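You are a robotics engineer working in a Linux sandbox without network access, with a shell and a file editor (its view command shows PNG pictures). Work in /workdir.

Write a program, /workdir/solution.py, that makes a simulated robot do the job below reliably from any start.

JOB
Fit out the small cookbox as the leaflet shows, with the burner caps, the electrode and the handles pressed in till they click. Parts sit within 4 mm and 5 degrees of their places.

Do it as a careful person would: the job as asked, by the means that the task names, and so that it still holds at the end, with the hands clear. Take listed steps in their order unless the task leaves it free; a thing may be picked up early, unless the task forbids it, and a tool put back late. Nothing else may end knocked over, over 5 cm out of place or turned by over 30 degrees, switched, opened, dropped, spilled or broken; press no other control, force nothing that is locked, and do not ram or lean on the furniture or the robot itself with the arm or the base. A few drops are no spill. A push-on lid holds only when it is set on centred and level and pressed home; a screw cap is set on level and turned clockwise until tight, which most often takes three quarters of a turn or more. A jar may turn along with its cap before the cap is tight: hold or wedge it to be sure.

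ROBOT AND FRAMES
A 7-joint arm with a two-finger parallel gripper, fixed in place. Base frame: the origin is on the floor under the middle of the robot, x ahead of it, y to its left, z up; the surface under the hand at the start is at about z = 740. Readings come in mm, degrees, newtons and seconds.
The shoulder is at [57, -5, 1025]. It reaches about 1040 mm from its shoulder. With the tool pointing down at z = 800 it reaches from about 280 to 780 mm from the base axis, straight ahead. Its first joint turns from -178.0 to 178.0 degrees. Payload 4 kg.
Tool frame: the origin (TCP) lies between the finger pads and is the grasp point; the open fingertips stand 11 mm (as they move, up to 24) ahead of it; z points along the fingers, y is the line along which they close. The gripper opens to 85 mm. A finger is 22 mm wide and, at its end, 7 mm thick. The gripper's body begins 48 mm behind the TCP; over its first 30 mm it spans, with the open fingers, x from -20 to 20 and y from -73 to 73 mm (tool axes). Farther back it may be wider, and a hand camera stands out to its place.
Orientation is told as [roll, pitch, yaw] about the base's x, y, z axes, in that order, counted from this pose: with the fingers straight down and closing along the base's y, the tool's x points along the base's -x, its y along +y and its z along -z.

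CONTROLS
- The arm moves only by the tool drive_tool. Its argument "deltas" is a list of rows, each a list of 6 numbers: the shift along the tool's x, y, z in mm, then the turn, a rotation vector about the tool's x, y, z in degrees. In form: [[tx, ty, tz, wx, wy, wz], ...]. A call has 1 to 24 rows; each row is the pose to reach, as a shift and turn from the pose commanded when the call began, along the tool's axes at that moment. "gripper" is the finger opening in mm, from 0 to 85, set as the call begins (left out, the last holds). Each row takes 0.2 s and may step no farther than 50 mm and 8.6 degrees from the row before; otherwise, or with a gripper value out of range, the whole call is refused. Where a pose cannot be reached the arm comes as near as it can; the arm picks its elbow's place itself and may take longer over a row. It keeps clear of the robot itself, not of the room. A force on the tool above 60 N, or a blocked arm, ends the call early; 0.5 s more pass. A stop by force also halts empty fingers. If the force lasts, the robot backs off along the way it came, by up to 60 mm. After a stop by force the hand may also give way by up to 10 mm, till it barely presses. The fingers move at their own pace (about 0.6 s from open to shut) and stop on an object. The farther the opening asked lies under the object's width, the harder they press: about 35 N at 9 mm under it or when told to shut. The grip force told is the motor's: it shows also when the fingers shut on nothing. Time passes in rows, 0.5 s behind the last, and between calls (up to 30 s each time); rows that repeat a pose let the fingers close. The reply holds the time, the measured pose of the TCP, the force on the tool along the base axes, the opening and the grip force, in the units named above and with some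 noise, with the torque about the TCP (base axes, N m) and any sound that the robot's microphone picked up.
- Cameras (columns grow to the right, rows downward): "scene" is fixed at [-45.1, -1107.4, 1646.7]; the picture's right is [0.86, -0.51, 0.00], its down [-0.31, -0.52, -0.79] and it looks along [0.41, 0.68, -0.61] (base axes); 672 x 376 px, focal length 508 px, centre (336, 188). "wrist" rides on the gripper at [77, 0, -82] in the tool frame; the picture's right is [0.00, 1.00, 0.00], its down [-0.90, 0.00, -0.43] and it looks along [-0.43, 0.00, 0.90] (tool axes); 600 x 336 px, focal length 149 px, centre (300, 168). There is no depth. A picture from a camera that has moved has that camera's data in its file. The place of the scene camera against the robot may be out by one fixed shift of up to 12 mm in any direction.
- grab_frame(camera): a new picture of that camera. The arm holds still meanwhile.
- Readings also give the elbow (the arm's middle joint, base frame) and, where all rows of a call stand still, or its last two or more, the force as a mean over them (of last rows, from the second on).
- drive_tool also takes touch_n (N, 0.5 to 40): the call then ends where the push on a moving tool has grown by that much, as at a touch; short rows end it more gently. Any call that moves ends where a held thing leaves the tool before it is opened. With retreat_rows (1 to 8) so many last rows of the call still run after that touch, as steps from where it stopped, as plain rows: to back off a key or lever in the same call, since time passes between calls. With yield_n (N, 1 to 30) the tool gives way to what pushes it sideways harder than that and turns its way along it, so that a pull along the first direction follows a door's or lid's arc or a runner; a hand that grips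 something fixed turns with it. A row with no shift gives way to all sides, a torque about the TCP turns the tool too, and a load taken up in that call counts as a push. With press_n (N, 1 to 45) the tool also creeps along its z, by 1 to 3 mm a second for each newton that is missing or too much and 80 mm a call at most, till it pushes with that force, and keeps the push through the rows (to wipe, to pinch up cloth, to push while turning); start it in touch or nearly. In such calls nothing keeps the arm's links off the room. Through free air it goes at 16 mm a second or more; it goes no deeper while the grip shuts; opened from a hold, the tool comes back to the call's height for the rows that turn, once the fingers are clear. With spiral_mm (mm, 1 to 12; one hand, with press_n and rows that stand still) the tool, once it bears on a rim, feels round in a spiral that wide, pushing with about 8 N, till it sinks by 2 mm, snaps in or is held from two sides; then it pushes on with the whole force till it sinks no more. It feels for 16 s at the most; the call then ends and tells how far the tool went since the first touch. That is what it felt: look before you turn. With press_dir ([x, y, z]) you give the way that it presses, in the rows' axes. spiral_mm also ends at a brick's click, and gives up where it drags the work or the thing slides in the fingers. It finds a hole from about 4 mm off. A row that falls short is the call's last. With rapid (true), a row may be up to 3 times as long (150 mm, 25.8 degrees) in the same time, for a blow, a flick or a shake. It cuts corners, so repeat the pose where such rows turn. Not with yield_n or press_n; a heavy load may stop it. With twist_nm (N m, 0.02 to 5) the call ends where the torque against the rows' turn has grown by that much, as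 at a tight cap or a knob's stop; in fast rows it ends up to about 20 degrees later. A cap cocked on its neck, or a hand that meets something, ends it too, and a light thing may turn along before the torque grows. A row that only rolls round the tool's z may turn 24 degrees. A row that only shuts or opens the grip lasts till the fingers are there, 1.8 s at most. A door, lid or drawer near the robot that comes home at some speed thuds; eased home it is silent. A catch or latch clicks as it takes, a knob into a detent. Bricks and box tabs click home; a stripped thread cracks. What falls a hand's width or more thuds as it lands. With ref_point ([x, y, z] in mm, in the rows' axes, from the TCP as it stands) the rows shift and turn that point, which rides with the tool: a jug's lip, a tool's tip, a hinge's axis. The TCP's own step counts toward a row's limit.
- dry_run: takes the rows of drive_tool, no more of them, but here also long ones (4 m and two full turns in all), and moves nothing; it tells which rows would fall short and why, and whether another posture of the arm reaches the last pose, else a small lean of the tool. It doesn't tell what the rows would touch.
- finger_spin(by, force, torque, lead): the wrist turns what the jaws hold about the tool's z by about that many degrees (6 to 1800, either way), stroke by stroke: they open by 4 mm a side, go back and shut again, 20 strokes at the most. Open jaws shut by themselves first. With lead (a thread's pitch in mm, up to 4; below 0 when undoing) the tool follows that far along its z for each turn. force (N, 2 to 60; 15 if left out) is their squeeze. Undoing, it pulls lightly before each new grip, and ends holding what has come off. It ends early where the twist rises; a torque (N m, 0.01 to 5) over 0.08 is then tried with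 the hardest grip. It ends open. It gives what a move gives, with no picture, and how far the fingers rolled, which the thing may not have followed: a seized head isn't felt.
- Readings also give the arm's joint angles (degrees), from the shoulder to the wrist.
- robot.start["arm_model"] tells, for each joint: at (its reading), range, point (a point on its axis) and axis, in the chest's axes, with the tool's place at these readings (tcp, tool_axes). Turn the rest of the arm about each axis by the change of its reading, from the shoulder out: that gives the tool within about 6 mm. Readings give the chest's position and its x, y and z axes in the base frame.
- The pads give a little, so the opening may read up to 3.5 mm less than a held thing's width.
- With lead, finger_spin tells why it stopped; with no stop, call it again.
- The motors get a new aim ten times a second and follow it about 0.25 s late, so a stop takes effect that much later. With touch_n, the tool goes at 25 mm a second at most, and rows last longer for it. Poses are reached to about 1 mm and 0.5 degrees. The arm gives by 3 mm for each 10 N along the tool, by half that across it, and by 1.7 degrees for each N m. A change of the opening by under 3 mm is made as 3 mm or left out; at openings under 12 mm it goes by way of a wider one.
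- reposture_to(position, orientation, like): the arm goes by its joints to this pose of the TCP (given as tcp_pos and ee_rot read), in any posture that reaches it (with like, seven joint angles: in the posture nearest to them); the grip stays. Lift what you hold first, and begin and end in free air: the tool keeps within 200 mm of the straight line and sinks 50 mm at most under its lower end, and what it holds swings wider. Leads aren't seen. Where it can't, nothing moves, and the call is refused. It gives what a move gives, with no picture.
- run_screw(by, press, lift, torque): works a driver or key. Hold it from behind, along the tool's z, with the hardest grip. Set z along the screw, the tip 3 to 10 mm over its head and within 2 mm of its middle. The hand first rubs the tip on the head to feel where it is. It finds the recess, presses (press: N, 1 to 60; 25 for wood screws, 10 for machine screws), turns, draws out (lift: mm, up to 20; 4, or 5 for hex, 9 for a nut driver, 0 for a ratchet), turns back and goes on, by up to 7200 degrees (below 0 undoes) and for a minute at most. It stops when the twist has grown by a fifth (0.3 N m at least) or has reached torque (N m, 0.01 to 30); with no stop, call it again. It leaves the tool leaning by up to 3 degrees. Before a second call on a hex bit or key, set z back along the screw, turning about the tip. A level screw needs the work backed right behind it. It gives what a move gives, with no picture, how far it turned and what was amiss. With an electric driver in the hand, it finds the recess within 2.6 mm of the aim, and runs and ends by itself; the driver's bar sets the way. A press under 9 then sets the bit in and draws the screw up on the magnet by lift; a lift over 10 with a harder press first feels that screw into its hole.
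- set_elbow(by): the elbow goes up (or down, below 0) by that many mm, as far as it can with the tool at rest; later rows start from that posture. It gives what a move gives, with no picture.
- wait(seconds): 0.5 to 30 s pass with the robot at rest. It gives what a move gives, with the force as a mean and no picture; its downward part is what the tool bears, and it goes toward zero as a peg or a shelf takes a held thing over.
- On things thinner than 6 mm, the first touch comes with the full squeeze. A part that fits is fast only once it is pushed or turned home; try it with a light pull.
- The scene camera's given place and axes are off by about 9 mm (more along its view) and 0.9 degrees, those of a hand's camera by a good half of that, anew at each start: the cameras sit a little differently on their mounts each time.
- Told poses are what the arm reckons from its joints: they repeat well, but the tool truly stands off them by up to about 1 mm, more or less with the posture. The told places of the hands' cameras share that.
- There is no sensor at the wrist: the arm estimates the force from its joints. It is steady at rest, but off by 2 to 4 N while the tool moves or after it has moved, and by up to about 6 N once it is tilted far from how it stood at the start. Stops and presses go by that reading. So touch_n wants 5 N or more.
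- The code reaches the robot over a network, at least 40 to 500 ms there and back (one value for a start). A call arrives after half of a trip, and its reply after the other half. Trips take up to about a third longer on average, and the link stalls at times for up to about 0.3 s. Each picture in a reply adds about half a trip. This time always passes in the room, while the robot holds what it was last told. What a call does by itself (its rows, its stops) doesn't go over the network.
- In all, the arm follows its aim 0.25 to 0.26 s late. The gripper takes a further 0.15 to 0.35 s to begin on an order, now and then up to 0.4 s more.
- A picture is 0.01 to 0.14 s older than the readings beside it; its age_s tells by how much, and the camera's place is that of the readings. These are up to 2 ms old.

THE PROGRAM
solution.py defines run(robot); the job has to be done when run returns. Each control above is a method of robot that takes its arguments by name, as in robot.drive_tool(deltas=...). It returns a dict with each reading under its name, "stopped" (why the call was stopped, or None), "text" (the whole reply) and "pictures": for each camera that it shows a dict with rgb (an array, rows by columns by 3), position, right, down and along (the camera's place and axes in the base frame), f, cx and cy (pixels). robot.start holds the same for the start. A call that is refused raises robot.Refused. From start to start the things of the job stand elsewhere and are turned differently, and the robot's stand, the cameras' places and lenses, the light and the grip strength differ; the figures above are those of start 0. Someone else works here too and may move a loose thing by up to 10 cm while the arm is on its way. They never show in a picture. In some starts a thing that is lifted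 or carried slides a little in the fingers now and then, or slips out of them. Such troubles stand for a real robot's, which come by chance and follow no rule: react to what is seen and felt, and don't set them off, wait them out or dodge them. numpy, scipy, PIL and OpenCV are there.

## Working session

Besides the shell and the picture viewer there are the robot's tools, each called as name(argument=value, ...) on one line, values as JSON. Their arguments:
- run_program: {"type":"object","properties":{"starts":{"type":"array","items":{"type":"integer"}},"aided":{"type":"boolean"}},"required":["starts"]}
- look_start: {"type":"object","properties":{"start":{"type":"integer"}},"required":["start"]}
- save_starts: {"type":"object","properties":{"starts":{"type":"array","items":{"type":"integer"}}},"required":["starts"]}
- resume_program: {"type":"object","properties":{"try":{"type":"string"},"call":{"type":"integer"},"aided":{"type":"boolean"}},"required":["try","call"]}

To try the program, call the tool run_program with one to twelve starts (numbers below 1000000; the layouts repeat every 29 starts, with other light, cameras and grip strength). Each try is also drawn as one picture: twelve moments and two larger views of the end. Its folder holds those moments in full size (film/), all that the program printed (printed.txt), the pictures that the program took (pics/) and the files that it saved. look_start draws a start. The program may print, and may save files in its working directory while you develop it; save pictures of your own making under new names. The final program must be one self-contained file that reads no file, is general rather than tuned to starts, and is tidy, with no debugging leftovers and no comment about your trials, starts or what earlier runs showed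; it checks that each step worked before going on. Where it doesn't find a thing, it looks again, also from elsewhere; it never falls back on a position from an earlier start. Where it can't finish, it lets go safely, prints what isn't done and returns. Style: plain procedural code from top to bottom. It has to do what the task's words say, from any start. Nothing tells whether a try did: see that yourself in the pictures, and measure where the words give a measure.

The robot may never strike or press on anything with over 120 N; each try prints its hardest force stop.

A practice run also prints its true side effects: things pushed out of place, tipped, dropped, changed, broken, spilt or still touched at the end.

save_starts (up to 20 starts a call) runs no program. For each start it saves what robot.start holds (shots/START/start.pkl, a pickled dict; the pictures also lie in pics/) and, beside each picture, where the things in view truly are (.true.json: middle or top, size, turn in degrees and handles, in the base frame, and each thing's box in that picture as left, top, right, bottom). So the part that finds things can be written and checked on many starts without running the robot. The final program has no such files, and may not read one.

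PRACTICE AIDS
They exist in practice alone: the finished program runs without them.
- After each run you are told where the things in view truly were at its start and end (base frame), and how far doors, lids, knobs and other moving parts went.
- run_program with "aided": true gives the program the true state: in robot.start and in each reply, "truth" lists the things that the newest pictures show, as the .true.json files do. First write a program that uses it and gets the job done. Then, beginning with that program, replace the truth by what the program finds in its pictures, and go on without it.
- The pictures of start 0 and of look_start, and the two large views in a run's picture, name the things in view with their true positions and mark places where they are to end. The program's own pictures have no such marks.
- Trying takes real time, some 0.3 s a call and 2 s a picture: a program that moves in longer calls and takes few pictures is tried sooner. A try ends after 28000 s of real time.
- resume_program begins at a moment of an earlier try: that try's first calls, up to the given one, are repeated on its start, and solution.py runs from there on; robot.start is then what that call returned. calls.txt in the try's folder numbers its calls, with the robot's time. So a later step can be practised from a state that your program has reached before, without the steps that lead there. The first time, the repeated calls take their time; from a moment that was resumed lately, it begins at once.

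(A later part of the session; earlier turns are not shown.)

View /workdir/v/a.png

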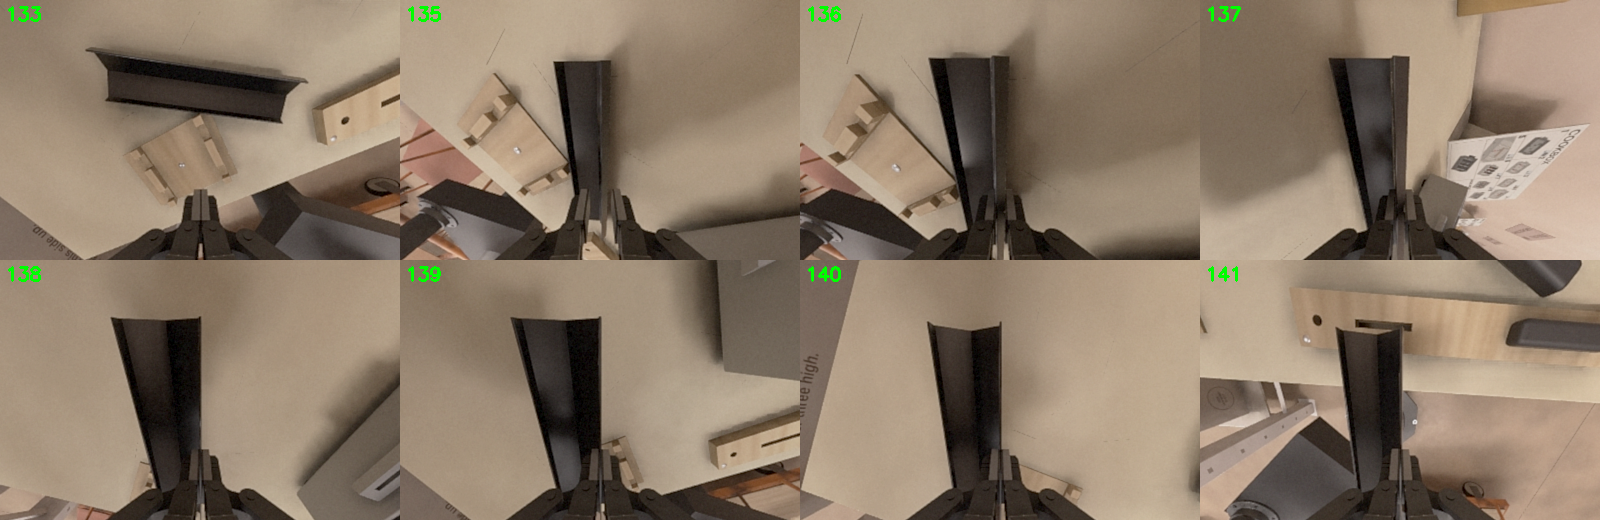

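```bash
cd /workdir && cat src/f_plan.py
```

```text
# ---------------------------------------------------------------- keeping clear

MARGINS = np.float32([0, 1, 2, 4, 6, 10, 16, 25])


def map_heights(*left_out):
    """Maps how high things stand on the table, by the mm, once for each margin around them."""
    heights = np.float32(np.where(S.tall > 0, S.tall, -99)).repeat(CELL, 0).repeat(CELL, 1)
    for thing in [S.box, *without(S.things, left_out)]:
        pose = shift(*-PLAN[0, 0]) @ inv(S.frame) @ thing.pose
        for solid, planes in zip(thing.shape.solids, thing.shape.planes):
            corners = np.clip(apply(pose, solid)[:, :2], 0, np.subtract(heights.shape, 2)).astype(int)
            (x0, y0), (x1, y1) = corners.min(0), corners.max(0) + 2
            cells = np.moveaxis(np.mgrid[x0:x1, y0:y1, :1][..., 0], 0, -1)
            enter, leave = crossing(planes, apply(inv(pose), cells), pose[2, :3])
            heights[x0:x1, y0:y1] = np.maximum(heights[x0:x1, y0:y1], np.where(enter < leave, leave, -99))
    layers = [heights]
    for step in np.diff(MARGINS):
        layers.append(cv2.dilate(layers[-1], disc(int(step))))
    S.heights = np.reshape(layers, (len(layers), -1))


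def clearance(poses, points, bonus=0):
    """The room that is left around some points, at each pose; bonus adds to their room over the table."""
    x, y, z = np.moveaxis(apply(shift(*-PLAN[0, 0]) @ inv(S.frame) @ np.asarray(poses), points), -1, 0)
    rows, columns = np.multiply(PLAN.shape[:2], CELL)
    cells = np.clip(x + 0.5, 0, rows - 1).astype(int) * columns + np.clip(y + 0.5, 0, columns - 1).astype(int)
    room = np.where(z < 0.3, -1, np.minimum(z + bonus, MARGINS[-1]))
    near = z < S.heights[-1, cells] + MARGINS[-1]
    room[near] = np.minimum(room[near], np.minimum(z[near] - S.heights[:, cells[near]], MARGINS[:, None]).max(0))
    return room.min(-1)


def inland(pose, points):
    """How far inside the table's edge these points all lie."""
    return sample(S.inland, on_plan(pose, points)).min()


def moving_skin(gap):
    """Points on the hand and on what it holds, in the tool frame."""
    skin = hand_shape(round(gap)).skin
    return np.r_[skin, apply(S.in_hand, S.held.shape.skin)] if S.held else skin


def within_reach(pose):
    """The pose leaned outward as far as the wrist demands, and moved level as far as the arm's length demands."""
    axis = np.cross(unit((pose[:3, 3] - S.shoulder) * [1, 1, 0]), [0, 0, 1])
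    leaned = np.array([nudged(pose, np.r_[0, 0, 0, axis * lean]) for lean in (0, 1, 2, 3, 5, 7, 10, 14, 20)])
    pose = leaned[(posture(leaned)[1] < 114).argmax()]
    wrist = apply(pose, [0, 0, -HAND]) - S.shoulder
    limits = np.sqrt(np.maximum(np.square([256, 723]) - wrist[2] ** 2, 0))
    return shift(*unit(wrist[:2]) * np.clip(norm(wrist[:2]), *limits) - wrist[:2]) @ pose


def route(start, goal, skin):
    """The lowest way up, across and down to a goal that keeps clear of everything, or None."""
    least, from_wall = min(4, *clearance([start, goal], skin)) - 0.1, clearance(shift(z=300) @ start, skin)
    for height in np.arange(min(start[2, 3], goal[2, 3]), S.frame[2, 3] + 400, 15):
        up, over = (shift(z=max(0, height - pose[2, 3])) @ pose for pose in (start, goal))
        rise, cross, sink = ([within_reach(pose) for pose in poses]
                             for poses in (line(start, up, 25), [up, *swing(up, over)], line(over, goal, 25)))
        needed = np.clip(from_wall - 9 + 2 * np.arange(len(cross)), 1, 16)
        if (clearance(cross[len(cross) // 2], skin) >= needed[0] and (clearance(cross, skin) >= needed).all()
                and clearance(rise + sink, skin).min() >= least):
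            poses = [start, *rise, *cross, *sink, goal]
            return [pose for last, pose in zip(poses, poses[1:]) if abs(pose - last).max() > 1e-3]
    return None


def untangle():
    """Brings the arm back to its usual posture, high over the table."""
    angle = bearing(S.tool[:3, 3])[0]
    high = shift(*S.shoulder) @ turn(z=angle) @ shift(440) @ turn(z=180) @ DOWN
    move(within_reach(shift(z=high[2, 3] - S.aim[2, 3]) @ S.aim))
    try:
        read(S.robot.reposture_to(position=high[:3, 3].tolist(), orientation=[0, 0, float(wrapped(angle + 180))],
                                  like=[float(angle), 20, 0, 88, 0, 72, 0]))
    except S.robot.Refused:
        print("The arm could not go back to its usual posture.")


def travel(goal, gap=None):
    """Goes to a pose in free air, setting the fingers once they have room. True if it arrives with what it held."""
    fingers, skin = {}, moving_skin(S.gap)
    if gap is not None:
        fingers, skin = {"gripper": float(gap)}, np.r_[skin, moving_skin(gap)]
        if abs(gap - S.gap) > 2 and clearance(S.tool, skin) < 5:
            move(within_reach(way_out(S.aim, skin, slant=False)[-1]))
    for attempt in range(3):
        joints = np.array(S.reply["joint angles"])
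        if joints[[1, 5]].min() < -10 or (attempt == 2 and abs(joints).max() > 172):
            untangle()
        poses = route(S.aim, goal, skin)
        if poses is None or dropped():
            return False
        if drive(poses or [goal], **fingers):
            return not dropped()
    return False


def dropped():
    return S.held is not None and S.gap < max(S.held_gap - 4, S.held_gap / 3)


def way_out(tool, skin, slant=True):
    """Poses that lead up from a tight spot into free air; with slant, they begin along the finger pads."""
    closing = tool[:3, 1]
    first = unit([0, 0, 1] - closing * closing[2]) if slant else np.array([0, 0, 1])
    poses = [shift(*first * rise) @ tool for rise in (0, 1.5, 3, 5, 7, 10, 14)]
    higher = [shift(*first * 18 + [0, 0, rise]) @ tool for rise in range(0, 180, 5)]
    room = np.minimum(clearance(higher, skin), 7)
    return poses + higher[:room.argmax() + 1]


# ---------------------------------------------------------------- choosing grips and moves

# Ways to take hold of a part: the frame in which the fingers come down and close along y, the width
# there, how deep they go, the places along x, the steepest pitch, and a handicap.
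HOLDS = {
    "burner": [(shift(-10) @ turn(x=roll), 17.5, depth, (-30, -15, 0, 15, 35), 45, handicap)
               for roll in range(0, 360, 10) for depth, handicap in ((7.5, 0), (4, 2))],
    "cap": [(turn(z=yaw) @ turn(y=tip) @ shift(x), 16, 5.5, (0,), 58, abs(x) / 2)
            for yaw in range(0, 180, 15) for tip in (0, 180) for x in (-5, 0, 5)]
    + [(turn(z=yaw) @ turn(x=90) @ turn(z=across), width, 5, (0,), 20, 0)
       for yaw in range(0, 360, 15) for across, width in ((0, 17.5), (90, 16))],
    "tube": [(turn(x=90 * k), 12 + 2 * (k % 2), 5 - k % 2, range(-48, 49, 16), 58, 0) for k in range(4)]
    + [(turn(x=90 * k) @ shift(z=3) @ turn(x=roll), 13 + 2 * (k % 2), 8 - abs(roll) / 4.5 - k % 2,
        (-32, 0, 32), 32, abs(roll) / 7) for k in range(4) for roll in (10, -10, 20, -20)],
    "electrode": [(turn(z=yaw) @ shift(x), 14, 6.5, (0,), 58, abs(x) / 2)
                  for yaw in range(0, 180, 15) for x in (-6, 0, 6)]
    + [(turn(z=yaw), 14, -0.5, (0,), 10, 1.5) for yaw in range(0, 180, 15)]
    + [(turn(z=yaw) @ turn(y=90), 14, 4.5, (-6, 0, 8), 20, 0) for yaw in range(0, 360, 15)],
    "tent": [(shift(), 44, 11.6, range(-60, 61, 15), 20, 0), (shift(), 44, 11.6, (-15, 0, 15), 45, 3),
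             (turn(x=180), 44, 2, range(-45, 46, 15), 20, 0)]
    + [(shift(0, s * 19.1, -4.5) @ turn(x=-s * 143), 7, 19.5, (-20, 0, 20), 45, 1) for s in (1, -1)],
    "grate": [(shift(y=y), 30.6, 3.7, range(-30, 31, 15), 10, abs(y) / 15) for y in (-25.6, 0, 25.6)],
    "handle": [(shift(), 20, -6.7, range(-30, 31, 15), 58, 0), (shift(), 20, -9.5, (0,), 0, 5),
               (turn(x=180), 20, 12, range(-30, 31, 15), 58, 0)]
    + [(shift(z=12) @ turn(x=roll), 20 + abs(roll) / 8, 5.3, range(-30, 31, 15), 32, abs(roll) / 6)
       for roll in (10, -10, 20, -20)]
    + [(turn(x=roll), 34, depth, range(-20, 21, 10), 58, 8 - depth) for roll in (90, -90) for depth in (8, 4.5)]
    + [(shift(z=5.5) @ turn(x=roll), 22.5, 7, (-38, 38), 0, 2) for roll in (90, -90)]}

# The same for sliding a part over the table: with the fingers shut on it, or else with their tips pressed on it.
PINCHED = ("grate", "cap", "electrode")
SLIDES = {
    "burner": [(shift(x) @ turn(x=roll) @ turn(z=90), width, depth, (-6, 6), 0, abs(x) / 5)
               for x, width, depth in ((-10, 40, -8.5), (30, 16, -8.5), (-69, 8, -11.4)) for roll in range(0, 360, 10)],
    "cap": [(turn(x=-90 * k) @ turn(z=yaw), 23, 5, (0,), 32, 2) for k in range(3) for yaw in range(0, 180, 15)],
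    "tube": [(turn(x=90 * k) @ turn(z=90), 40, k % 2 - 7, (-8, 0, 8), 20, 0) for k in range(4)],
    "electrode": [(turn(x=-90) @ turn(z=90 + yaw), 15 + abs(yaw) / 3, 4, (0,), 32, 2 + abs(yaw) / 15)
                  for yaw in range(-75, 91, 15)],
    "tent": [(shift(x, s * y, z) @ turn(x=s * (roll + lean)) @ shift(y=s * 6.5) @ turn(z=90),
              min(60, 95 - abs(x)), 4.5, (0,), 0, handicap + (lean + abs(x)) / 18)
             for y, z, roll, handicap in ((13, 8.8, 0, 0), (6.5, 13.3, 0, 4), (12, -4.7, 145, 0))
             for s in (1, -1) for x in (-70, -40, -15, 0, 15, 40, 70) for lean in (0, 12, 24, 36)]
    + [(shift(), 0, -12.3, range(-80, 81, 20), 45, 3)],
    "grate": [(shift(y=y) @ turn(x=roll), 5, 3 - abs(roll) / 5, range(-80, 81, 20), 32, (roll / 10) ** 2)
              for y in 25.6 * np.arange(-2.5, 3) for roll in (-16, -8, 0, 8, 16)],
    "handle": [(shift(z=5.5) @ turn(x=roll) @ turn(z=90), 40, -10, (-8, 0, 8), 20, 0) for roll in (90, -90)]
    + [(turn(x=roll) @ turn(z=90), 30, -16.7, (-4, 4), 20, 40) for roll in (0, 180)]}

# How a part may be put down to be taken anew. A tent that is put on its side is then tipped upright.
PERCHES = {
    "burner": [shift(z=13) @ turn(x=roll) for roll in (0, 20, -20, 180)] + [shift(z=82.5) @ turn(y=-90)]
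    + [KINDS["burner"].rests[0] @ turn(x=roll) for roll in (0, 146, -146)],
    "cap": [shift(z=8.75), shift(z=9) @ turn(x=180)]
    + [shift(z=-2) @ ON_SIDE @ turn(z=spin) for spin in range(0, 360, 90)],
    "tube": [shift(z=7 - k % 2) @ turn(x=90 * k) for k in range(4)]
    + [shift(z=58.5) @ turn(y=pitch) for pitch in (90, -90)],
    "electrode": KINDS["electrode"].rests[:2],
    "tent": KINDS["tent"].rests + [shift(z=22.4) @ turn(x=roll) for roll in (87, -87)],
    "grate": KINDS["grate"].rests,
    "handle": [shift(z=17), shift(z=17) @ turn(x=180), ON_SIDE, ON_SIDE @ turn(z=180)]
    + [shift(z=45) @ turn(y=pitch) for pitch in (90, -90)]}


@cache
def grips(kind, sliding=False):
    """All grips on a kind of part: the tool's pose in the part's frame, the width and a cost."""
    rows = []
    for frame, width, depth, places, steepest, handicap in (SLIDES if sliding else HOLDS)[kind]:
        for x, flip, pitch in product(places, (0, 180), (0, 10, -10, 20, -20, 32, -32, 45, -45, 58, -58)):
            if abs(pitch) <= steepest:
                corner = 11 * abs(np.sin(np.radians(pitch))) + 4.5 * np.cos(np.radians(pitch))
                tool = frame @ shift(x, 0, corner - depth) @ turn(z=flip) @ turn(y=pitch) @ DOWN
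                rows.append((tool @ shift(z=4.5 - fingertip(width)), width,
                             handicap + (x / (60 if sliding else 30)) ** 2 + abs(pitch) / 18))
    return SimpleNamespace(**dict(zip(("tools", "widths", "costs"), map(np.array, zip(*rows)))))


@cache
def closing_skin(width, play):
    """Points on the hand when it is open by some play a side, and on its fingertips once they have closed."""
    closed = hand_shape(width).skin
    return np.r_[hand_shape(width + 2 * play).skin, closed[closed[:, 2] > 0]]


def opening(tool, width, plays=(6, 3)):
    """How cramped the open hand is at a pose, as a cost, and the opening that suits it."""
    best = np.inf, width + 2 * plays[-1]
    for play in plays:
        skin = closing_skin(round(width), play)
        room = clearance(tool, skin, np.maximum(skin[:, 2] + 15, 0))
        if room >= 1:
            best = min(best, (5 / room - 5 / MARGINS[-1] + (plays[0] - play) / 4, width + 2 * play))
        if room > 6:
            break
    return best


def reach_costs(tools):
    """What it costs the arm to hold the hand at these poses, with its wrist well off what stands beside the table."""
    lean = np.degrees(np.arccos(np.clip(-tools[:, 2, 2], -1, 1)))
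    costs = np.where(lean < 62, arm_cost(tools) + (lean / 40) ** 2, np.inf)
    room = clearance(shift(z=300) @ tools[costs < np.inf], ring(0, 0, 52, -350, 6))
    costs[costs < np.inf] += np.where(room >= 16, 0, np.inf)
    return costs


def hand_costs(tools, widths, costs, best_only=False, plays=(6, 3)):
    """Adds to each cost what it takes to have the hand at that pose; best_only skips those that can't win."""
    costs, totals = costs + reach_costs(tools), np.full(len(tools), np.inf)
    for k in np.argsort(costs):
        if costs[k] >= (totals.min() if best_only else np.inf):
            break
        totals[k] = costs[k] + opening(tools[k], widths[k], plays)[0]
    return totals


def takes(part):
    """What each grip on a part costs, and the tool's pose for it."""
    table = grips(part.kind)
    tools = part.pose @ table.tools
    return hand_costs(tools, table.widths, table.costs + misgivings(tools)), tools


def misgivings(tools):
    """An extra cost for tool poses like those that have gone wrong."""
    return sum(3 * np.exp(-norm((tools - failed) / [0.4, 0.4, 0.4, 25], axis=(1, 2)) ** 2) for failed in S.failed)


def open_seats(kind):
    taken = [thing.seat[:3, 3] for thing in seated() if thing.kind == kind]
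    return [seat for seat in LEAFLET[kind][0] if all(norm(seat[:3, 3] - place) > 10 for place in taken)]


def seatings(kind):
    """What it costs to put a part in an open seat with each grip, and the part's pose there."""
    table, short = grips(kind), shift(z=4 if kind == "handle" else 0)
    usable = -table.tools[:, 2, 2] > (0.9 if kind in ("cap", "electrode") else 0.6)
    usable &= (abs(table.tools[:, 2, 1]) < 0.1) | (kind not in ("tube", "handle"))      # these roll in a slanting grip
    poses = np.array([S.box.pose @ seat @ turn(z=yaw)
                      for seat in open_seats(kind) for yaw in range(0, 360, LEAFLET[kind][1])])
    costs = np.array([hand_costs(short @ tools, table.widths, np.where(usable, misgivings(tools), np.inf))
                      for tools in poses[:, None] @ table.tools])
    return costs.min(0) - min(costs.min(), 99), poses[costs.argmin(0)]


def free_spots(part, avoid=None):
    """Roomy spots on the table within easy reach, the best first."""
    free = S.top & (S.heights[1].reshape(len(PLAN) * CELL, -1)[::CELL, ::CELL] < 0)
    places = apply(S.frame, PLAN)
    if avoid:
        free &= norm(places - avoid.pose[:3, 3], axis=2) > avoid.shape.radius + 70
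    room = np.minimum(CELL * cv2.distanceTransform(free, cv2.DIST_L2, 5), part.shape.radius + 50)
    value = room - (bearing(places)[1] - 480) ** 2 / 1200 - norm(places - part.pose[:3, 3], axis=2) / 25
    spots = []
    for _ in range(8):
        place = places[np.unravel_index(np.where(room > 15, value, -np.inf).argmax(), value.shape)]
        value[norm(places - place, axis=2) < 60] = -np.inf
        spots.append(place)
    return spots


def resting_poses(part, spot, rest):
    """The poses in which a part fits on the table at a spot, with a cost for each."""
    for yaw in range(0, 360, 30):
        pose = shift(*spot) @ turn(z=yaw + lean_and_yaw(S.frame)[1]) @ rest
        room = clearance(shift(z=2) @ pose, part.shape.skin, 25)
        if room >= 6 and inland(pose, part.shape.corners) > 25:
            yield pose, 10 / room + (rest[2, 2] < 0.99)


def make_plan(cost, part, grip, tool, goal, purpose):
    """A move: with the tool at that pose, take the part by this grip to the goal, to seat, lay or slide it."""
    table = grips(part.kind, purpose == "slide")
    return SimpleNamespace(cost=cost, part=part, grip=table.tools[grip], width=table.widths[grip], tool=tool, goal=goal,
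                           purpose=purpose)


def cost_from(kind, pose, onward_costs):
    """What it costs to take a part from some pose to its seat."""
    return hand_costs(pose @ grips(kind).tools, grips(kind).widths, grips(kind).costs + onward_costs, True).min()


@cache
def perch_costs(kind):
    """How cramped the hand is by the bare table, for each way to put a part down and each grip."""
    table, heights, S.heights = grips(kind), S.heights, np.full_like(S.heights, -99)
    costs = [[opening(tool, width)[0] if tool[2, 2] < -0.46 else np.inf
              for tool, width in zip(S.frame @ shift(z=1) @ rest @ table.tools, table.widths)]
             for rest in PERCHES[kind]]
    S.heights = heights
    return np.float32(costs)


def stopovers(part, avoid):
    """Where a part can be put down: its pose, the cost of that, and at best what each grip costs there."""
    for rank, spot in enumerate(free_spots(part, avoid)):
        for rest, cramped in zip(PERCHES[part.kind], perch_costs(part.kind)):
            if not avoid or rest[2, :3] @ part.pose[2, :3] > 0.7:
                for pose, cost in resting_poses(part, spot, rest):
                    costs = cramped.copy()
                    costs[cramped < np.inf] += reach_costs(pose @ grips(part.kind).tools[cramped < np.inf])
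                    yield pose, 2 + cost + rank / 4, costs


def tipping_way(kind, pose):
    """For a tent on its side, the level direction in which it tips upright; else zero."""
    return unit(pose[:3, 2] * [-1, -1, 0]) * (kind == "tent" and abs(pose[2, 1]) > 0.95)


def plans_to_lay(part, seat_costs, avoid=None):
    """Searches for the cheapest way to a seat on which a part is put down and taken anew once or more.

    Gives its first move, if there is one, and what it costs to finish with each grip.
    """
    table, (costs, tools), ways, checked = grips(part.kind), takes(part), list(stopovers(part, avoid)), set()
    if not ways:
        return [], seat_costs
    poses, fees, holds = map(np.array, zip(*ways))
    tipping = np.array([tipping_way(part.kind, pose) for pose in poses])
    while True:
        onward, earlier = seat_costs, None
        while not np.array_equal(onward, earlier):
            after = fees + np.where(tipping.any(1), 10, (holds + np.float32(table.costs + onward)).min(1))
            laying = (holds + np.float32(after[:, None])).min(0)
            onward, earlier = np.minimum(onward, laying), onward
        first = grip = (costs + laying).argmin()
        cost, stops = costs[first] + laying[first], []
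        if cost == np.inf:
            return [], onward
        while not stops or (laying[grip] < seat_costs[grip] and not tipping[stops[-1]].any()):
            stops.append((holds[:, grip] + after).argmin())
            grip = (holds[stops[-1]] + table.costs + onward).argmin()
        if checked.issuperset(stops):
            return [make_plan(cost, part, first, tools[first], poses[stops[0]], "lay")], onward
        for stop in set(stops) - checked:
            checked.add(stop)
            for reach, spread in ((0, 0), (38, 10), (76, 10)) if tipping[stop].any() else ((0, 0),):
                there = shift(*reach * tipping[stop, :2], 1) @ poses[stop] @ table.tools
                usable = np.where(holds[stop] < np.inf, misgivings(there), np.inf)
                holds[stop] = np.maximum(holds[stop], hand_costs(there, table.widths + spread, usable))


def plans_to_slide(part, onward_costs):
    """Moves that slide a part over the table to where it can be taken."""
    if in_box(part.pose):
        return []
    table, plays, plans = grips(part.kind, True), (4,) if part.kind in PINCHED else (0,), []
    tools = part.pose @ table.tools
    costs = hand_costs(tools, table.widths, table.costs + misgivings(tools), plays=plays)
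    from_edge = min(inland(part.pose, [0, 0, 0]) - 0.5, 25)
    for angle in range(0, 360, 18):
        way, room = (S.frame @ turn(z=angle))[:3, 0], clearance(shift(z=2) @ part.pose, part.shape.skin, 25)
        (along, across, _), (x, y, _) = way @ part.pose[:3, :3], apply(table.tools, [0, 0, 20]).T
        # An upright tent is pushed on a slope or pulled by its ridge.
        firm = np.where(table.widths > 0, y * across < -9, x * along > 0.7 * abs(x))
        pushes = np.where(firm | (part.kind != "tent" or part.pose[2, 2] < 0), costs, np.inf)
        for length in (7, 14, 22, 32, 45, 60, 80, 100, 120, 140, 160, 180) if pushes.min() < np.inf else ():
            goal, least = shift(*way * length) @ part.pose, min(room, 4)
            room = clearance(shift(z=2) @ goal, part.shape.skin, 25)
            if room < least - 2 * (abs(room) > 1) or inland(goal, [0, 0, 0]) < from_edge:
                break
            onward = cost_from(part.kind, goal, onward_costs)
            totals = hand_costs(goal @ table.tools, table.widths, pushes + 2 * onward, True, plays)
            cost = totals.min() / 2 + 4 + length / 100 + 4 / max(room, 1)
            plans.append(make_plan(cost, part, totals.argmin(), tools[totals.argmin()], goal, "slide"))
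    return plans


def loose(kind=None):
    return [thing for thing in S.things if thing.seat is None and thing.kind in ([kind] if kind else LEAFLET)]


def seated():
    return [thing for thing in S.things if thing.seat is not None]


def next_move(kind):
    """The best move toward seating one more part of a kind, or None. What lies loose in the cookbox goes first."""
    plans = [SimpleNamespace(cost=np.inf)]
    parts = [part for part in loose(kind) if in_box(part.pose)] or loose(kind)
    if not parts:
        return None
    map_heights(*parts)
    seat_costs, seats = seatings(kind)
    for part in parts:
        map_heights(part)
        costs, tools = takes(part)
        grip = (costs + seat_costs).argmin()
        plans.append(make_plan(costs[grip] + seat_costs[grip], part, grip, tools[grip], seats[grip], "seat"))
    for part in parts:
        if min(plan.cost for plan in plans) > 7:
            map_heights(part)
            lays, onward_costs = plans_to_lay(part, seat_costs)
            plans += lays + plans_to_slide(part, onward_costs)
    for part in parts:
        for other in without(loose(), [part]):
            if min(plan.cost for plan in plans) == np.inf and apart(part, other) < 40:
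                map_heights(other)
                plans += plans_to_lay(other, 0 * grips(other.kind).costs, part)[0]
    best = min(plans, key=lambda plan: plan.cost)
    return best if best.cost < np.inf else None
```

```bash
cd /workdir && cat tip.sh; echo ------; cat rs.py; echo ------; cat w7.py; echo -----; cat mk.sh; echo ----; cat fin.py; ls
```

```text
cd /workdir; cat src/*.py tipdev.py > solution.py; sed 's/^/    /' >> solution.py
------
# usage: rs.py RUN pic kinds...   builds a solution.py that goes on from the state saved with that picture
import sys,pickle,base64,zlib,numpy as np,subprocess
run,n=sys.argv[1],int(sys.argv[2]); subprocess.run(['bash','mk.sh',''])
st=pickle.load(open(f'runs/{run}/p{n:03d}.pkl','rb'))['state']; z=np.load(f'runs/{run}/table.npz'); st.update(top=z['top'],tall=z['tall'])
def plain(x):
    if isinstance(x,np.ndarray): return ('A',x.tolist(),str(x.dtype))
    if isinstance(x,np.generic): return x.item()
    if isinstance(x,(list,tuple)): return [plain(y) for y in x]
    if isinstance(x,dict): return {k:plain(v) for k,v in x.items()}
    return x
open('solution.py','a').write('''
def real_run(robot):
    import base64,zlib
    def un(x):
        if isinstance(x,tuple): return np.array(x[1],x[2])
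        if isinstance(x,list): return [un(y) for y in x]
        if isinstance(x,dict): return {k:un(v) for k,v in x.items()}
        return x
    st=un(pickle.loads(zlib.decompress(base64.b64decode(%r))))
    S.robot, S.heard, S.held, S.random = robot, "", None, np.random.default_rng(0)
    S.shoulder = np.array([60, 0, 1025.0]); read(robot.start)
    for k in('mount','table_colour','camera','frame','in_hand','top','tall'): setattr(S,k,st[k])
    S.box=make_thing('box',st['box']); S.good_fit=0.45; S.box_seen=S.box.pose; S.things=[]; S.mistaken=[]; S.failed=[]
    S.mount_certainty=np.eye(6)*100
    for k,po,se,sc in st['things']: t=make_thing(k,po); t.seat=se; t.score=sc; S.things.append(t)
    S.inland=2*(cv2.distanceTransform(S.top,cv2.DIST_L2,5)-cv2.distanceTransform(1-S.top,cv2.DIST_L2,5))
    S.blank=photo(); S.box_views=look_into_box(); S.blank=S.box_views[-1]
    for kind in %r: real_fit_all(kind)
'''%(base64.b64encode(zlib.compress(pickle.dumps(plain(st)))),sys.argv[3:]))
------
from fin import *
import os
vars(S).update(pickle.load(open('w1.pkl','rb')))
p=next_move('tent'); print(p.purpose,p.cost,p.tool,p.goal[:3,3],p.width)
os.makedirs('runs/x128',exist_ok=True)
st={k:getattr(S,k,None) for k in('mount','table_colour','camera','frame','in_hand','failed')}|dict(box=S.box.pose,things=[(t.kind,t.pose,t.seat,t.score) for t in S.things],held=None)
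pickle.dump(dict(state=st),open('runs/x128/p001.pkl','wb')); np.savez_compressed('runs/x128/table.npz',top=S.top,tall=S.tall)
-----
cd /workdir; cat src/*.py > solution.py; [ "$1" = final ] || sed "s/@INJECT@/'$1'.split()/" dev.py >> solution.py; python -m pyflakes solution.py 2>/dev/null | head; python -c "import ast;ast.parse(open('solution.py').read())" && wc -l solution.py
----
from off import *
import off
def begin(run):
    """state after find_box + survey of a final-build run"""
    import json
    n=[1]
    S.random=np.random.default_rng(0); S.held=None; S.heard=''
    restore('025_start121',70); S.mount=np.eye(4); S.held=None
    v0=fview(run,0,85); S.tool=S.aim=v0.tool
    def photos(poses,gap):
        out=[fview(run,n[0]+k,gap) for k in range(len(poses))]; n[0]+=len(poses); return out
    off.photos=photos
    S.frame, S.tall = shift(480, 0, 740), np.zeros(PLAN.shape[:2])
    S.things, S.failed, S.mistaken = [], [], []
    views=find_box(0)
    S.frame, S.box_seen, S.good_fit = S.box.pose, S.box.pose, S.box.score
    S.box_views = look_into_box()
    views += survey()
    S.blank = views[-1]
    map_table(views); update_things(views)
    return views
def seat_all(kind,which=None):
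    for k,(t,se) in enumerate(zip(loose(kind),LEAFLET[kind][0])):
        if which is None or k in which: t.seat=se; t.pose=S.box.pose@se
base.py
be.sh
bench.py
box2.pkl
boxes.pkl
cal.pkl
collect.py
det.sh
det_a.pkl
det_b.pkl
dev.py
dim2.py
dim3.py
dim4.py
dimfit.py
e_f2.py
e_find.py
e_graph.py
e_tidy.py
e_tidy2.py
e_tip.py
e_tip2.py
ed.py
exp.py
exph.py
fin.py
fitbox2.py
fitpad.py
fitparts.py
ins.py
js.py
lay.py
lg.sh
lint.py
lst.py
mc.py
mc1.py
mc2.py
mk.sh
mont.py
odd.py
off.py
old
pics
pl.sh
rs.py
runs
shots
show.py
solution.py
src
st123.pkl
st125.pkl
st126.pkl
st128.pkl
st130.pkl
st131.pkl
st132.pkl
st133.pkl
start0
story.py
t.py
t1.py
t10.py
t11.py
t12.py
t13.py
t14.py
t15.py
t16.py
t17.py
t18.py
t19.py
t2.py
t20.py
t21.py
t22.py
t23.py
t24.py
t25.py
t26.py
t27.py
t3.py
t4.py
t5.py
t6.py
t7.py
t8.py
t9.py
tip.sh
tipdev.py
trk.py
u1.py
u2.py
u3.py
u4.py
u5.py
u6.py
v
w1.pkl
w1.py
w2.py
w3.py
w4.py
w4.txt
w4a.txt
w5.py
w6.py
w7.py
```

```bash
cd /workdir && cat src/a_core.py src/g_look.py
```

```text
"""Fits out the small cookbox: burners, caps, tube, electrode, tents, grates and handles.

Poses are 4x4 matrices in the base frame; lengths are in mm and angles in degrees.
"""
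from functools import cache
from itertools import product
from types import SimpleNamespace

import cv2
import numpy as np
from numpy.linalg import inv, norm
from scipy.ndimage import map_coordinates
from scipy.spatial import ConvexHull
from scipy.spatial.transform import Rotation

S = SimpleNamespace()                       # all that is known about the robot and the table

DOWN = np.diag([-1.0, 1.0, -1.0, 1.0])      # fingers straight down, closing along y
UPPER_ARM, FOREARM, HAND = 420.8, 314.4, 309.5
CONTRAST = np.array([[0.33, 1.5, 0], [0.34, -1.5, -1.5], [0.33, 0, 1.5]])      # rgb to light, red, blue
CELL = 2
PLAN = np.moveaxis(np.mgrid[-420:420:CELL, -680:680:CELL, :1][..., 0], 0, -1)    # map cells around the cookbox
POSE_NOISE = np.diag(np.square([0.35, 0.35, 0.35, 0.2, 0.2, 0.2]))


# ---------------------------------------------------------------- poses

def shift(x=0.0, y=0.0, z=0.0):
    pose = np.eye(4)
    pose[:3, 3] = x, y, z
    return pose


def turn(x=0.0, y=0.0, z=0.0):
    """The rotation by this rotation vector."""
    pose = np.eye(4)
    pose[:3, :3] = cv2.Rodrigues(np.radians([x, y, z], dtype=float))[0]
    return pose


def rotvec(pose):
    return Rotation.from_matrix(pose[..., :3, :3]).as_rotvec(degrees=True)


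def apply(pose, points):
    """Points carried by one pose or by a stack of poses."""
    points = np.asarray(points, float)
    place = pose[..., :3, 3] if points.ndim == 1 else pose[..., None, :3, 3]
    return points @ np.swapaxes(pose[..., :3, :3], -1, -2) + place


def nudged(pose, step):
    """The pose shifted by step[:3] and turned in place by step[3:], in the outer axes."""
    result = turn(*step[3:]) @ pose
    result[:3, 3] = pose[:3, 3] + step[:3]
    return result


def between(start, end):
    """The step that nudges one pose into the other."""
    return np.r_[end[:3, 3] - start[:3, 3], rotvec(end @ inv(start))]


def around(pose, axes=np.eye(4), **ranges):
    """A stack of poses near this one: x, y, z shift along the axes, roll, pitch, yaw turn about them.

    Each range is (extent either way, step).
    """
    values = [np.arange(-extent, extent + step / 2, step)
              for extent, step in (ranges.get(name, (0, 1)) for name in ("x", "y", "z", "roll", "pitch", "yaw"))]
    shifts, turns = (np.array(list(product(*three))) @ axes[:3, :3].T for three in (values[:3], values[3:]))
    poses = np.repeat([turn(*angles) @ pose for angles in turns], len(shifts), axis=0)
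    poses[:, :3, 3] = pose[:3, 3] + np.tile(shifts, (len(turns), 1))
    return poses


def wrapped(angle):
    return (angle + 180) % 360 - 180


def unit(vectors):
    return vectors / np.maximum(norm(vectors, axis=-1, keepdims=True), 1e-9)


def lean_and_yaw(pose):
    """Splits a rotation into a yaw followed by a lean about a level axis."""
    axis = np.cross([0, 0, 1], pose[:3, 2])
    lean = unit(axis) * np.degrees(np.arctan2(norm(axis), pose[2, 2]))
    level = turn(*-lean) @ pose
    return lean, np.degrees(np.arctan2(level[1, 0], level[0, 0]))


# ---------------------------------------------------------------- the arm

def bearing(points):
    """Direction and level distance from the shoulder."""
    d = np.asarray(points)[..., :2] - S.shoulder[:2]
    return np.degrees(np.arctan2(d[..., 1], d[..., 0])), norm(d, axis=-1)


def posture(poses):
    """For tool poses, with the elbow up: the wrist's distance, its bend, how much of that is downward, and its roll."""
    along = poses[:, :3, 2]
    wrist = poses[:, :3, 3] - HAND * along - S.shoulder
    span = norm(wrist, axis=1)
    fold = (span ** 2 + FOREARM ** 2 - UPPER_ARM ** 2) / (2 * span * FOREARM)
    slope = np.arcsin(wrist[:, 2] / span) - np.arccos(np.clip(fold, -1, 1))
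    outward = unit(wrist * [1, 1, 0])
    forearm = outward * np.cos(slope)[:, None] + np.outer(np.sin(slope), [0, 0, 1])
    bend = np.degrees(np.arccos(np.clip((forearm * along).sum(1), -1, 1)))
    side = np.cross([0, 0, 1], outward)
    hinge = np.cross(forearm, along)
    crook = (hinge * side).sum(1)
    hinge = hinge + 0.5 * side
    roll = np.degrees(np.arctan2((hinge * poses[:, :3, 0]).sum(1), -(hinge * poses[:, :3, 1]).sum(1)))
    return span, bend, crook, roll


def arm_cost(poses):
    """How awkward tool poses are; infinite where they are out of reach."""
    span, bend, crook, roll = posture(poses)
    cost = (roll / 160) ** 2 + np.maximum(abs(roll) - 150, 0) / 4 + np.maximum(bend - 103, 0) / 4
    cost += np.maximum(span - 705, 0) / 10 + np.maximum(275 - span, 0) / 12 + 6 * np.maximum(0.35 - crook, 0)
    return np.where((span > 251) & (span < 727) & (bend < 113) & (crook > 0.1), cost, np.inf)


def read(reply, aim=None):
    """Takes in a reply and updates the estimate of the pose that the arm is commanded to."""
    S.reply = reply
    S.tool = shift(*reply["tcp_pos"])
    S.tool[:3, :3] = Rotation.from_euler("xyz", reply["ee_rot"], degrees=True).as_matrix()
    S.tool = S.tool @ DOWN
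    S.gap = reply["finger_gap"]
    S.heard += " ".join(line for line in reply["text"].splitlines() if line.startswith("heard"))
    miss = np.zeros(6) if aim is None else between(aim, S.tool)
    if aim is None or reply["stopped"] or norm(miss[:3]) > 6 or norm(miss[3:]) > 3:
        S.aim, S.doubt = S.tool, POSE_NOISE
        return False
    lever = np.eye(6)
    lever[:3, 3:] = np.radians(np.cross(np.eye(3), aim[:3, 3] - S.aim[:3, 3]).T)
    doubt = lever @ S.doubt @ lever.T + 0.01 * POSE_NOISE
    gain = doubt @ inv(doubt + POSE_NOISE * (1 + (norm(reply["ft_force"]) / 6) ** 4))
    S.aim, S.doubt = nudged(aim, gain @ miss), doubt - gain @ doubt
    return True


def rows_for(poses):
    steps = [inv(S.aim) @ pose for pose in poses]
    return [np.r_[step[:3, 3], rotvec(step)].tolist() for step in steps]


def drive(poses, **options):
    """Runs through the poses, one per row unless they lie too far apart. True if the arm got to the last of them."""
    poses = [pose for start, end in zip([S.aim, *poses], poses) for pose in line(start, end)]
    for first in range(0, len(poses), 24):
        part = poses[first:first + 24]
        if not read(S.robot.drive_tool(deltas=rows_for(part), **options), part[-1]):
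            return False
    return True


def line(start, end, step=40.0):
    change = between(start, end)
    count = int(max(norm(change[:3]) / step, norm(change[3:]) / 7)) + 1
    return [nudged(start, change * (k + 1) / count) for k in range(count)]


def move(goal, step=40.0, **options):
    return drive(line(S.aim, goal, step), **options)


def set_gap(gap):
    drive([S.aim] * 2, gripper=float(np.clip(gap, 0, 85)))


def swing(start, goal):
    """Poses from start to goal that turn the hand the way round that its last joint allows."""
    (lean0, yaw0), (lean1, yaw1) = lean_and_yaw(start @ DOWN), lean_and_yaw(goal @ DOWN)
    middle0, middle1 = (bearing(apply(pose, [0, 0, -HAND]))[0] - 180 for pose in (start, goal))
    roll = S.reply["joint angles"][6]
    yaw0 = middle0 + roll + wrapped(yaw0 - middle0 - roll)
    yaw1 = middle1 + wrapped(yaw1 - middle1)
    way = goal[:3, 3] - start[:3, 3]
    count = int(max(norm(way) / 38, np.hypot(yaw1 - yaw0, norm(lean1 - lean0)) / 6.8)) + 1
    nearest = min(260, bearing(start[:3, 3])[1], bearing(goal[:3, 3])[1])
    poses = []
    for part in np.arange(1, count + 1) / count:
        place = start[:3, 3] + part * way
        out = place[:2] - S.shoulder[:2]
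        place[:2] += unit(out) * max(0, nearest - norm(out))
        lean, yaw = lean0 + part * (lean1 - lean0), yaw0 + part * (yaw1 - yaw0)
        poses.append(shift(*place) @ turn(*lean) @ turn(z=yaw) @ DOWN)
    return poses


# ---------------------------------------------------------------- looking around

def viewpoint(target, distance, spin=0, out=0, side=0):
    """The tool pose that has the camera at a distance from a target, leaning outward and sideways."""
    facing = turn(z=bearing(target)[0]) @ turn(side, -out) @ turn(z=180 + spin) @ DOWN
    return shift(*target) @ facing @ shift(*-S.camera[:3, 3]) @ shift(0.1 * distance, 0, -distance)


def photos(poses, gap):
    """Pictures from those of the poses that the hand gets to."""
    map_heights()
    return [photo() for pose in poses if travel(within_reach(pose), gap)]


def learn_table_colour(views, points):
    colours = [sample(view.rgb, project(view, points))[in_sight(view, points, [shell()])] for view in views]
    S.table_colour = np.percentile(np.concatenate(colours), 65, axis=0)


def line_up(box, views, leeway):
    """Puts the cookbox where the views show it: by its outline within some leeway, then by all of its edges."""
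    scan(box, views, around(box.pose, x=(leeway, 4), y=(leeway, 4), yaw=(10, 2)))
    for ranges in (dict(x=(60, 1), yaw=(2.8, 0.7)), dict(y=(60, 1), yaw=(2.8, 0.7)),
                   dict(x=(7, 1), y=(7, 1), yaw=(0.6, 0.3))):
        scan(box, views, around(box.pose, box.pose, **ranges), outline=False)


def spot_box(views):
    """Sets the cookbox roughly where the views show it, with its front toward the robot."""
    colours, seen = overhead(views, 85, 1300)
    room = seen & (bearing(apply(S.frame, PLAN))[1] > 330)
    spots = best_matches(tints(colours)["grey"].mean(0), seen, room, SHELL, shift(), 2)
    for spot, yaw in product(spots, (0, 90, 180, 270)):
        box = make_thing("box", spot @ turn(z=yaw))
        if box.pose[:2, 0] @ (box.pose[:2, 3] - S.shoulder[:2]) > 0:
            line_up(box, views, 32)
            box.score = fit(box, views, (10, 10, 0.01, 0.001, 0.001, 3))
            S.box = box if box.score > S.box.score else S.box
    return S.box.score > 0


def find_box(attempt):
    """Finds the cookbox from high up, then measures it and the camera's mount from all sides."""
    S.box = make_thing("box", shift(z=-1000))
    start = bearing(S.tool[:3, 3])[0]
    sides = np.copysign([0, 1, 1], [0, start, -start])      # the hand stays between its start and straight ahead
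    targets = [apply(shift(*S.shoulder[:2], S.frame[2, 3]) @ turn(z=side * (10 + 14 * attempt) or start), [600, 0, 0])
               for side in sides]
    high = photos([viewpoint(target, 420, 0, 16, 20 * attempt * side) for target, side in zip(targets, sides)], 85)
    if not high:
        return False
    learn_table_colour(high, apply(shift(*targets[0]) @ turn(z=start), PLAN[150:270:8, 130:550:8].reshape(-1, 3)))
    calibrate_on_fingers(high)
    if not spot_box(high):
        return False
    sides = (270, 0, 0, 0), (220, 70, 0, 15), (210, 150, 0, 0), (220, 0, 25, 0), (210, -150, 0, 0), (220, -70, 0, -15)
    views = photos([viewpoint(apply(S.box.pose, [0, 0, 50]), *side) @ shift(12) for side in sides], 85)
    if len(views) < 3:
        return False
    beside = [(x, y, 0) for x, y in product(range(-200, 100, 10), range(-450, 450, 10)) if abs(y) > 200]
    learn_table_colour(high + views, apply(S.box.pose, beside))
    calibrate_on_fingers(high + views)
    for view in views:
        mask_hand(view)
    line_up(S.box, views, 24)
    S.box.score = fit(S.box, views, (20, 20, 3, 0.001, 0.001, 5), (3, 2, 2, 1.5, 1.5), trust=0.3)
    return views if S.box.score > 0.2 else None


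def survey(jitter=0):
    """Pictures of the whole table around the cookbox, from spots that differ by some jitter each time."""
    poses = []
    for x, y in ((-190, 0), (-180, -230), (-170, -440), (90, -440), (60, -250),
                 (60, 250), (110, 440), (-170, 480), (-200, 340), (-180, 180)):
        target = apply(S.frame, [x, y, 0] + jitter * S.random.uniform(-1, 1, 3) * [1, 1, 0])
        reach = bearing(target)[1]
        poses.append(viewpoint(target, 245, out=np.clip((reach - 660) / 8, 0, 28) + np.clip((reach - 310) / 4, -20, 0)))
    return photos(poses, 0)


def look_into_box():
    """Pictures of the cookbox, each time from the same four places, even after it has been moved."""
    for _ in range(2):
        views = photos([S.box.pose @ shift(0, y, 60) @ turn(y=-out) @ turn(z=180) @ DOWN @ shift(-50, 0, -135)
                        for out, y in ((22, -85), (-8, -85), (-8, 85), (22, 85))], 0)
        if check_box(views) or not check_box(views, 110):
            break
    S.box_seen = S.box.pose
    for view in views:
        view.box = S.box.pose
    return views


def look_at(thing, count=3):
    """Close pictures of a thing, each from another side."""
    map_heights()
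    target, near = thing.pose[:3, 3], 135 + 0.35 * thing.shape.radius
    poses = np.array([viewpoint(target, distance, spin, out) @ shift(ahead * distance, side * distance)
                      for distance, spin, out, (ahead, side) in product(
                          (near, 1.25 * near, 1.7 * near), range(-135, 136, 45), (-25, 0, 20, 40),
                          ((0, -0.45), (0, 0.45), (0.2, 0), (-0.15, 0)))])
    poses = poses[arm_cost(poses) < 2]
    poses = poses[clearance(poses, hand_shape(0).skin[::2]) >= 25]
    worth = np.array([view_worth(thing, SimpleNamespace(**{**vars(S.blank), "told": pose @ S.camera}))
                      for pose in poses])
    views = []
    while len(views) < count and worth.any():
        effort = arm_cost(poses) + norm(rotvec(poses @ inv(S.aim)), axis=1) / 90
        best = (worth * np.exp(-0.12 * effort + 0.02 * S.random.normal(size=len(worth)))).argmax()
        if travel(poses[best], 0):
            views.append(photo())
        ways = unit((poses @ S.camera)[:, :3, 3] - target)
        worth *= np.minimum(norm(ways - ways[best], axis=1) / 0.65, 1)
        worth[worth < 0.03] = 0
    return views


def check_box(views, leeway=0):
    """Refits the cookbox, and what is seated in it, to close views. False if they don't show it within some leeway."""
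    unmoved, moved = (make_thing("box", shift(z=S.frame[2, 3] - pose[2, 3]) @ pose)
                      for pose in (S.box_seen, S.box.pose))
    if leeway:
        line_up(moved, views, leeway)
    others = [make_thing(thing.kind, moved.pose @ thing.seat) for thing in seated()] + ([S.held] if S.held else [])
    scan(moved, views, around(moved.pose, moved.pose, x=(2, 1), y=(2, 1)), others, outline=False)
    for box in unmoved, moved:
        box.score = fit(box, views, (1.5, 1.5, 0.15, 0.001, 0.001, 0.5), (3, 2, 1.5), others)
    if max(unmoved.score, moved.score) < (0.42 if S.held else 0.68) * S.good_fit:
        return False
    S.box = best_of([unmoved, moved])
    for thing in seated():
        thing.pose = S.box.pose @ thing.seat
    return True


def note_if_seated(part):
    """Counts a part that needs no click as fitted, if it has been seen in an open seat."""
    for seat, yaw in product(open_seats(part.kind), range(0, 360, LEAFLET[part.kind][1])):
        place = seat @ turn(z=yaw)
        weights = [1, 1, 1.2, 0.15 if part.kind == "burner" else 0.7, 1, 1]
        miss = between(shift(), inv(S.box.pose @ place) @ part.pose) * weights
        if part.kind not in CLICKING and part.score > 0.7 and norm(miss[:3]) < 2.8 and norm(miss[3:]) < 3:
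            part.seat, part.pose = place, S.box.pose @ place


def missing(kind):
    return sum(thing.kind == kind and thing.score > 0.7 for thing in S.things) < KINDS[kind].count


def inspect(part):
    """Looks closely at where a part should be, and gives the loose parts of its kind that are seen there."""
    views = look_at(part)
    if len(views) < 2:
        return [part]
    if on_end(part):
        scan(part, views, around(part.pose, x=(16, 1.6), y=(16, 1.6), yaw=(30, 10)), neighbours(part))
    place, earlier = part.pose[:3, 3], part.score
    if not in_box(part.pose):
        update_things(views)
    seen = [study(thing, views) for thing in loose(part.kind) if norm(thing.pose[:2, 3] - place[:2]) < 35]
    for thing in seen:      # these two may be faint, but two sightings that agree bear each other out
        if earlier > {"electrode": 0.6, "burner": 1.9}.get(thing.kind, np.inf) and norm(thing.pose[:3, 3] - place) < 6:
            thing.score *= 1.6
    if all(thing.score < 0.9 for thing in seen) and (seen or missing(part.kind)):
        S.things = without(S.things, seen)
        if not in_box(part.pose):
            cues = [np.clip(tints(view.rgb)[KINDS[part.kind].colour], 0, 1) for view in views]
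            seen.append(study(hunt(part.kind, views, cues, place), views))
            seen[-1].score *= 0.85
        seen = [thing for thing in [best_of(seen or [part])] if thing.score > 0.55]
        S.things += seen
        S.mistaken += [part] if 0 < earlier < 1 and not seen else []
    for thing in seen:
        note_if_seated(thing)
    return [thing for thing in seen if norm(thing.pose[:2, 3] - place[:2]) < 35]


def search_box(kind):
    """Looks for a part that has come into the cookbox, or against it, since its last pictures."""
    views, cues = [], []
    for view, before in product(look_into_box(), S.box_views):
        if norm(between(inv(view.box) @ view.tool, inv(before.box) @ before.tool)) < 25:
            views.append(view)
            cues.append(changes(view, before))
    if len(views) > 1:
        part = hunt(kind, views, cues, S.box.pose[:3, 3])
        if part.score > 0.6 and study(part, views).score > 0.6:
            S.things.append(part)


def search(kind):
    """Looks for a part that is gone: around the place where it was last, in the cookbox and all over the table."""
    near = norm(S.last_pose[:2, 3] - S.box.pose[:2, 3]) < 190 + SHAPES[kind].radius
    if near:
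        search_box(kind)
    if missing(kind) and not in_box(S.last_pose):
        guess = make_thing(kind, S.last_pose)
        if footing(guess) > 15:
            guess.pose = shift(*guess.pose[:2, 3], S.frame[2, 3] + 15)
        S.things.append(guess)
        inspect(guess)
    if missing(kind):
        update_things(survey(50))
    if missing(kind) and not near:
        search_box(kind)
```

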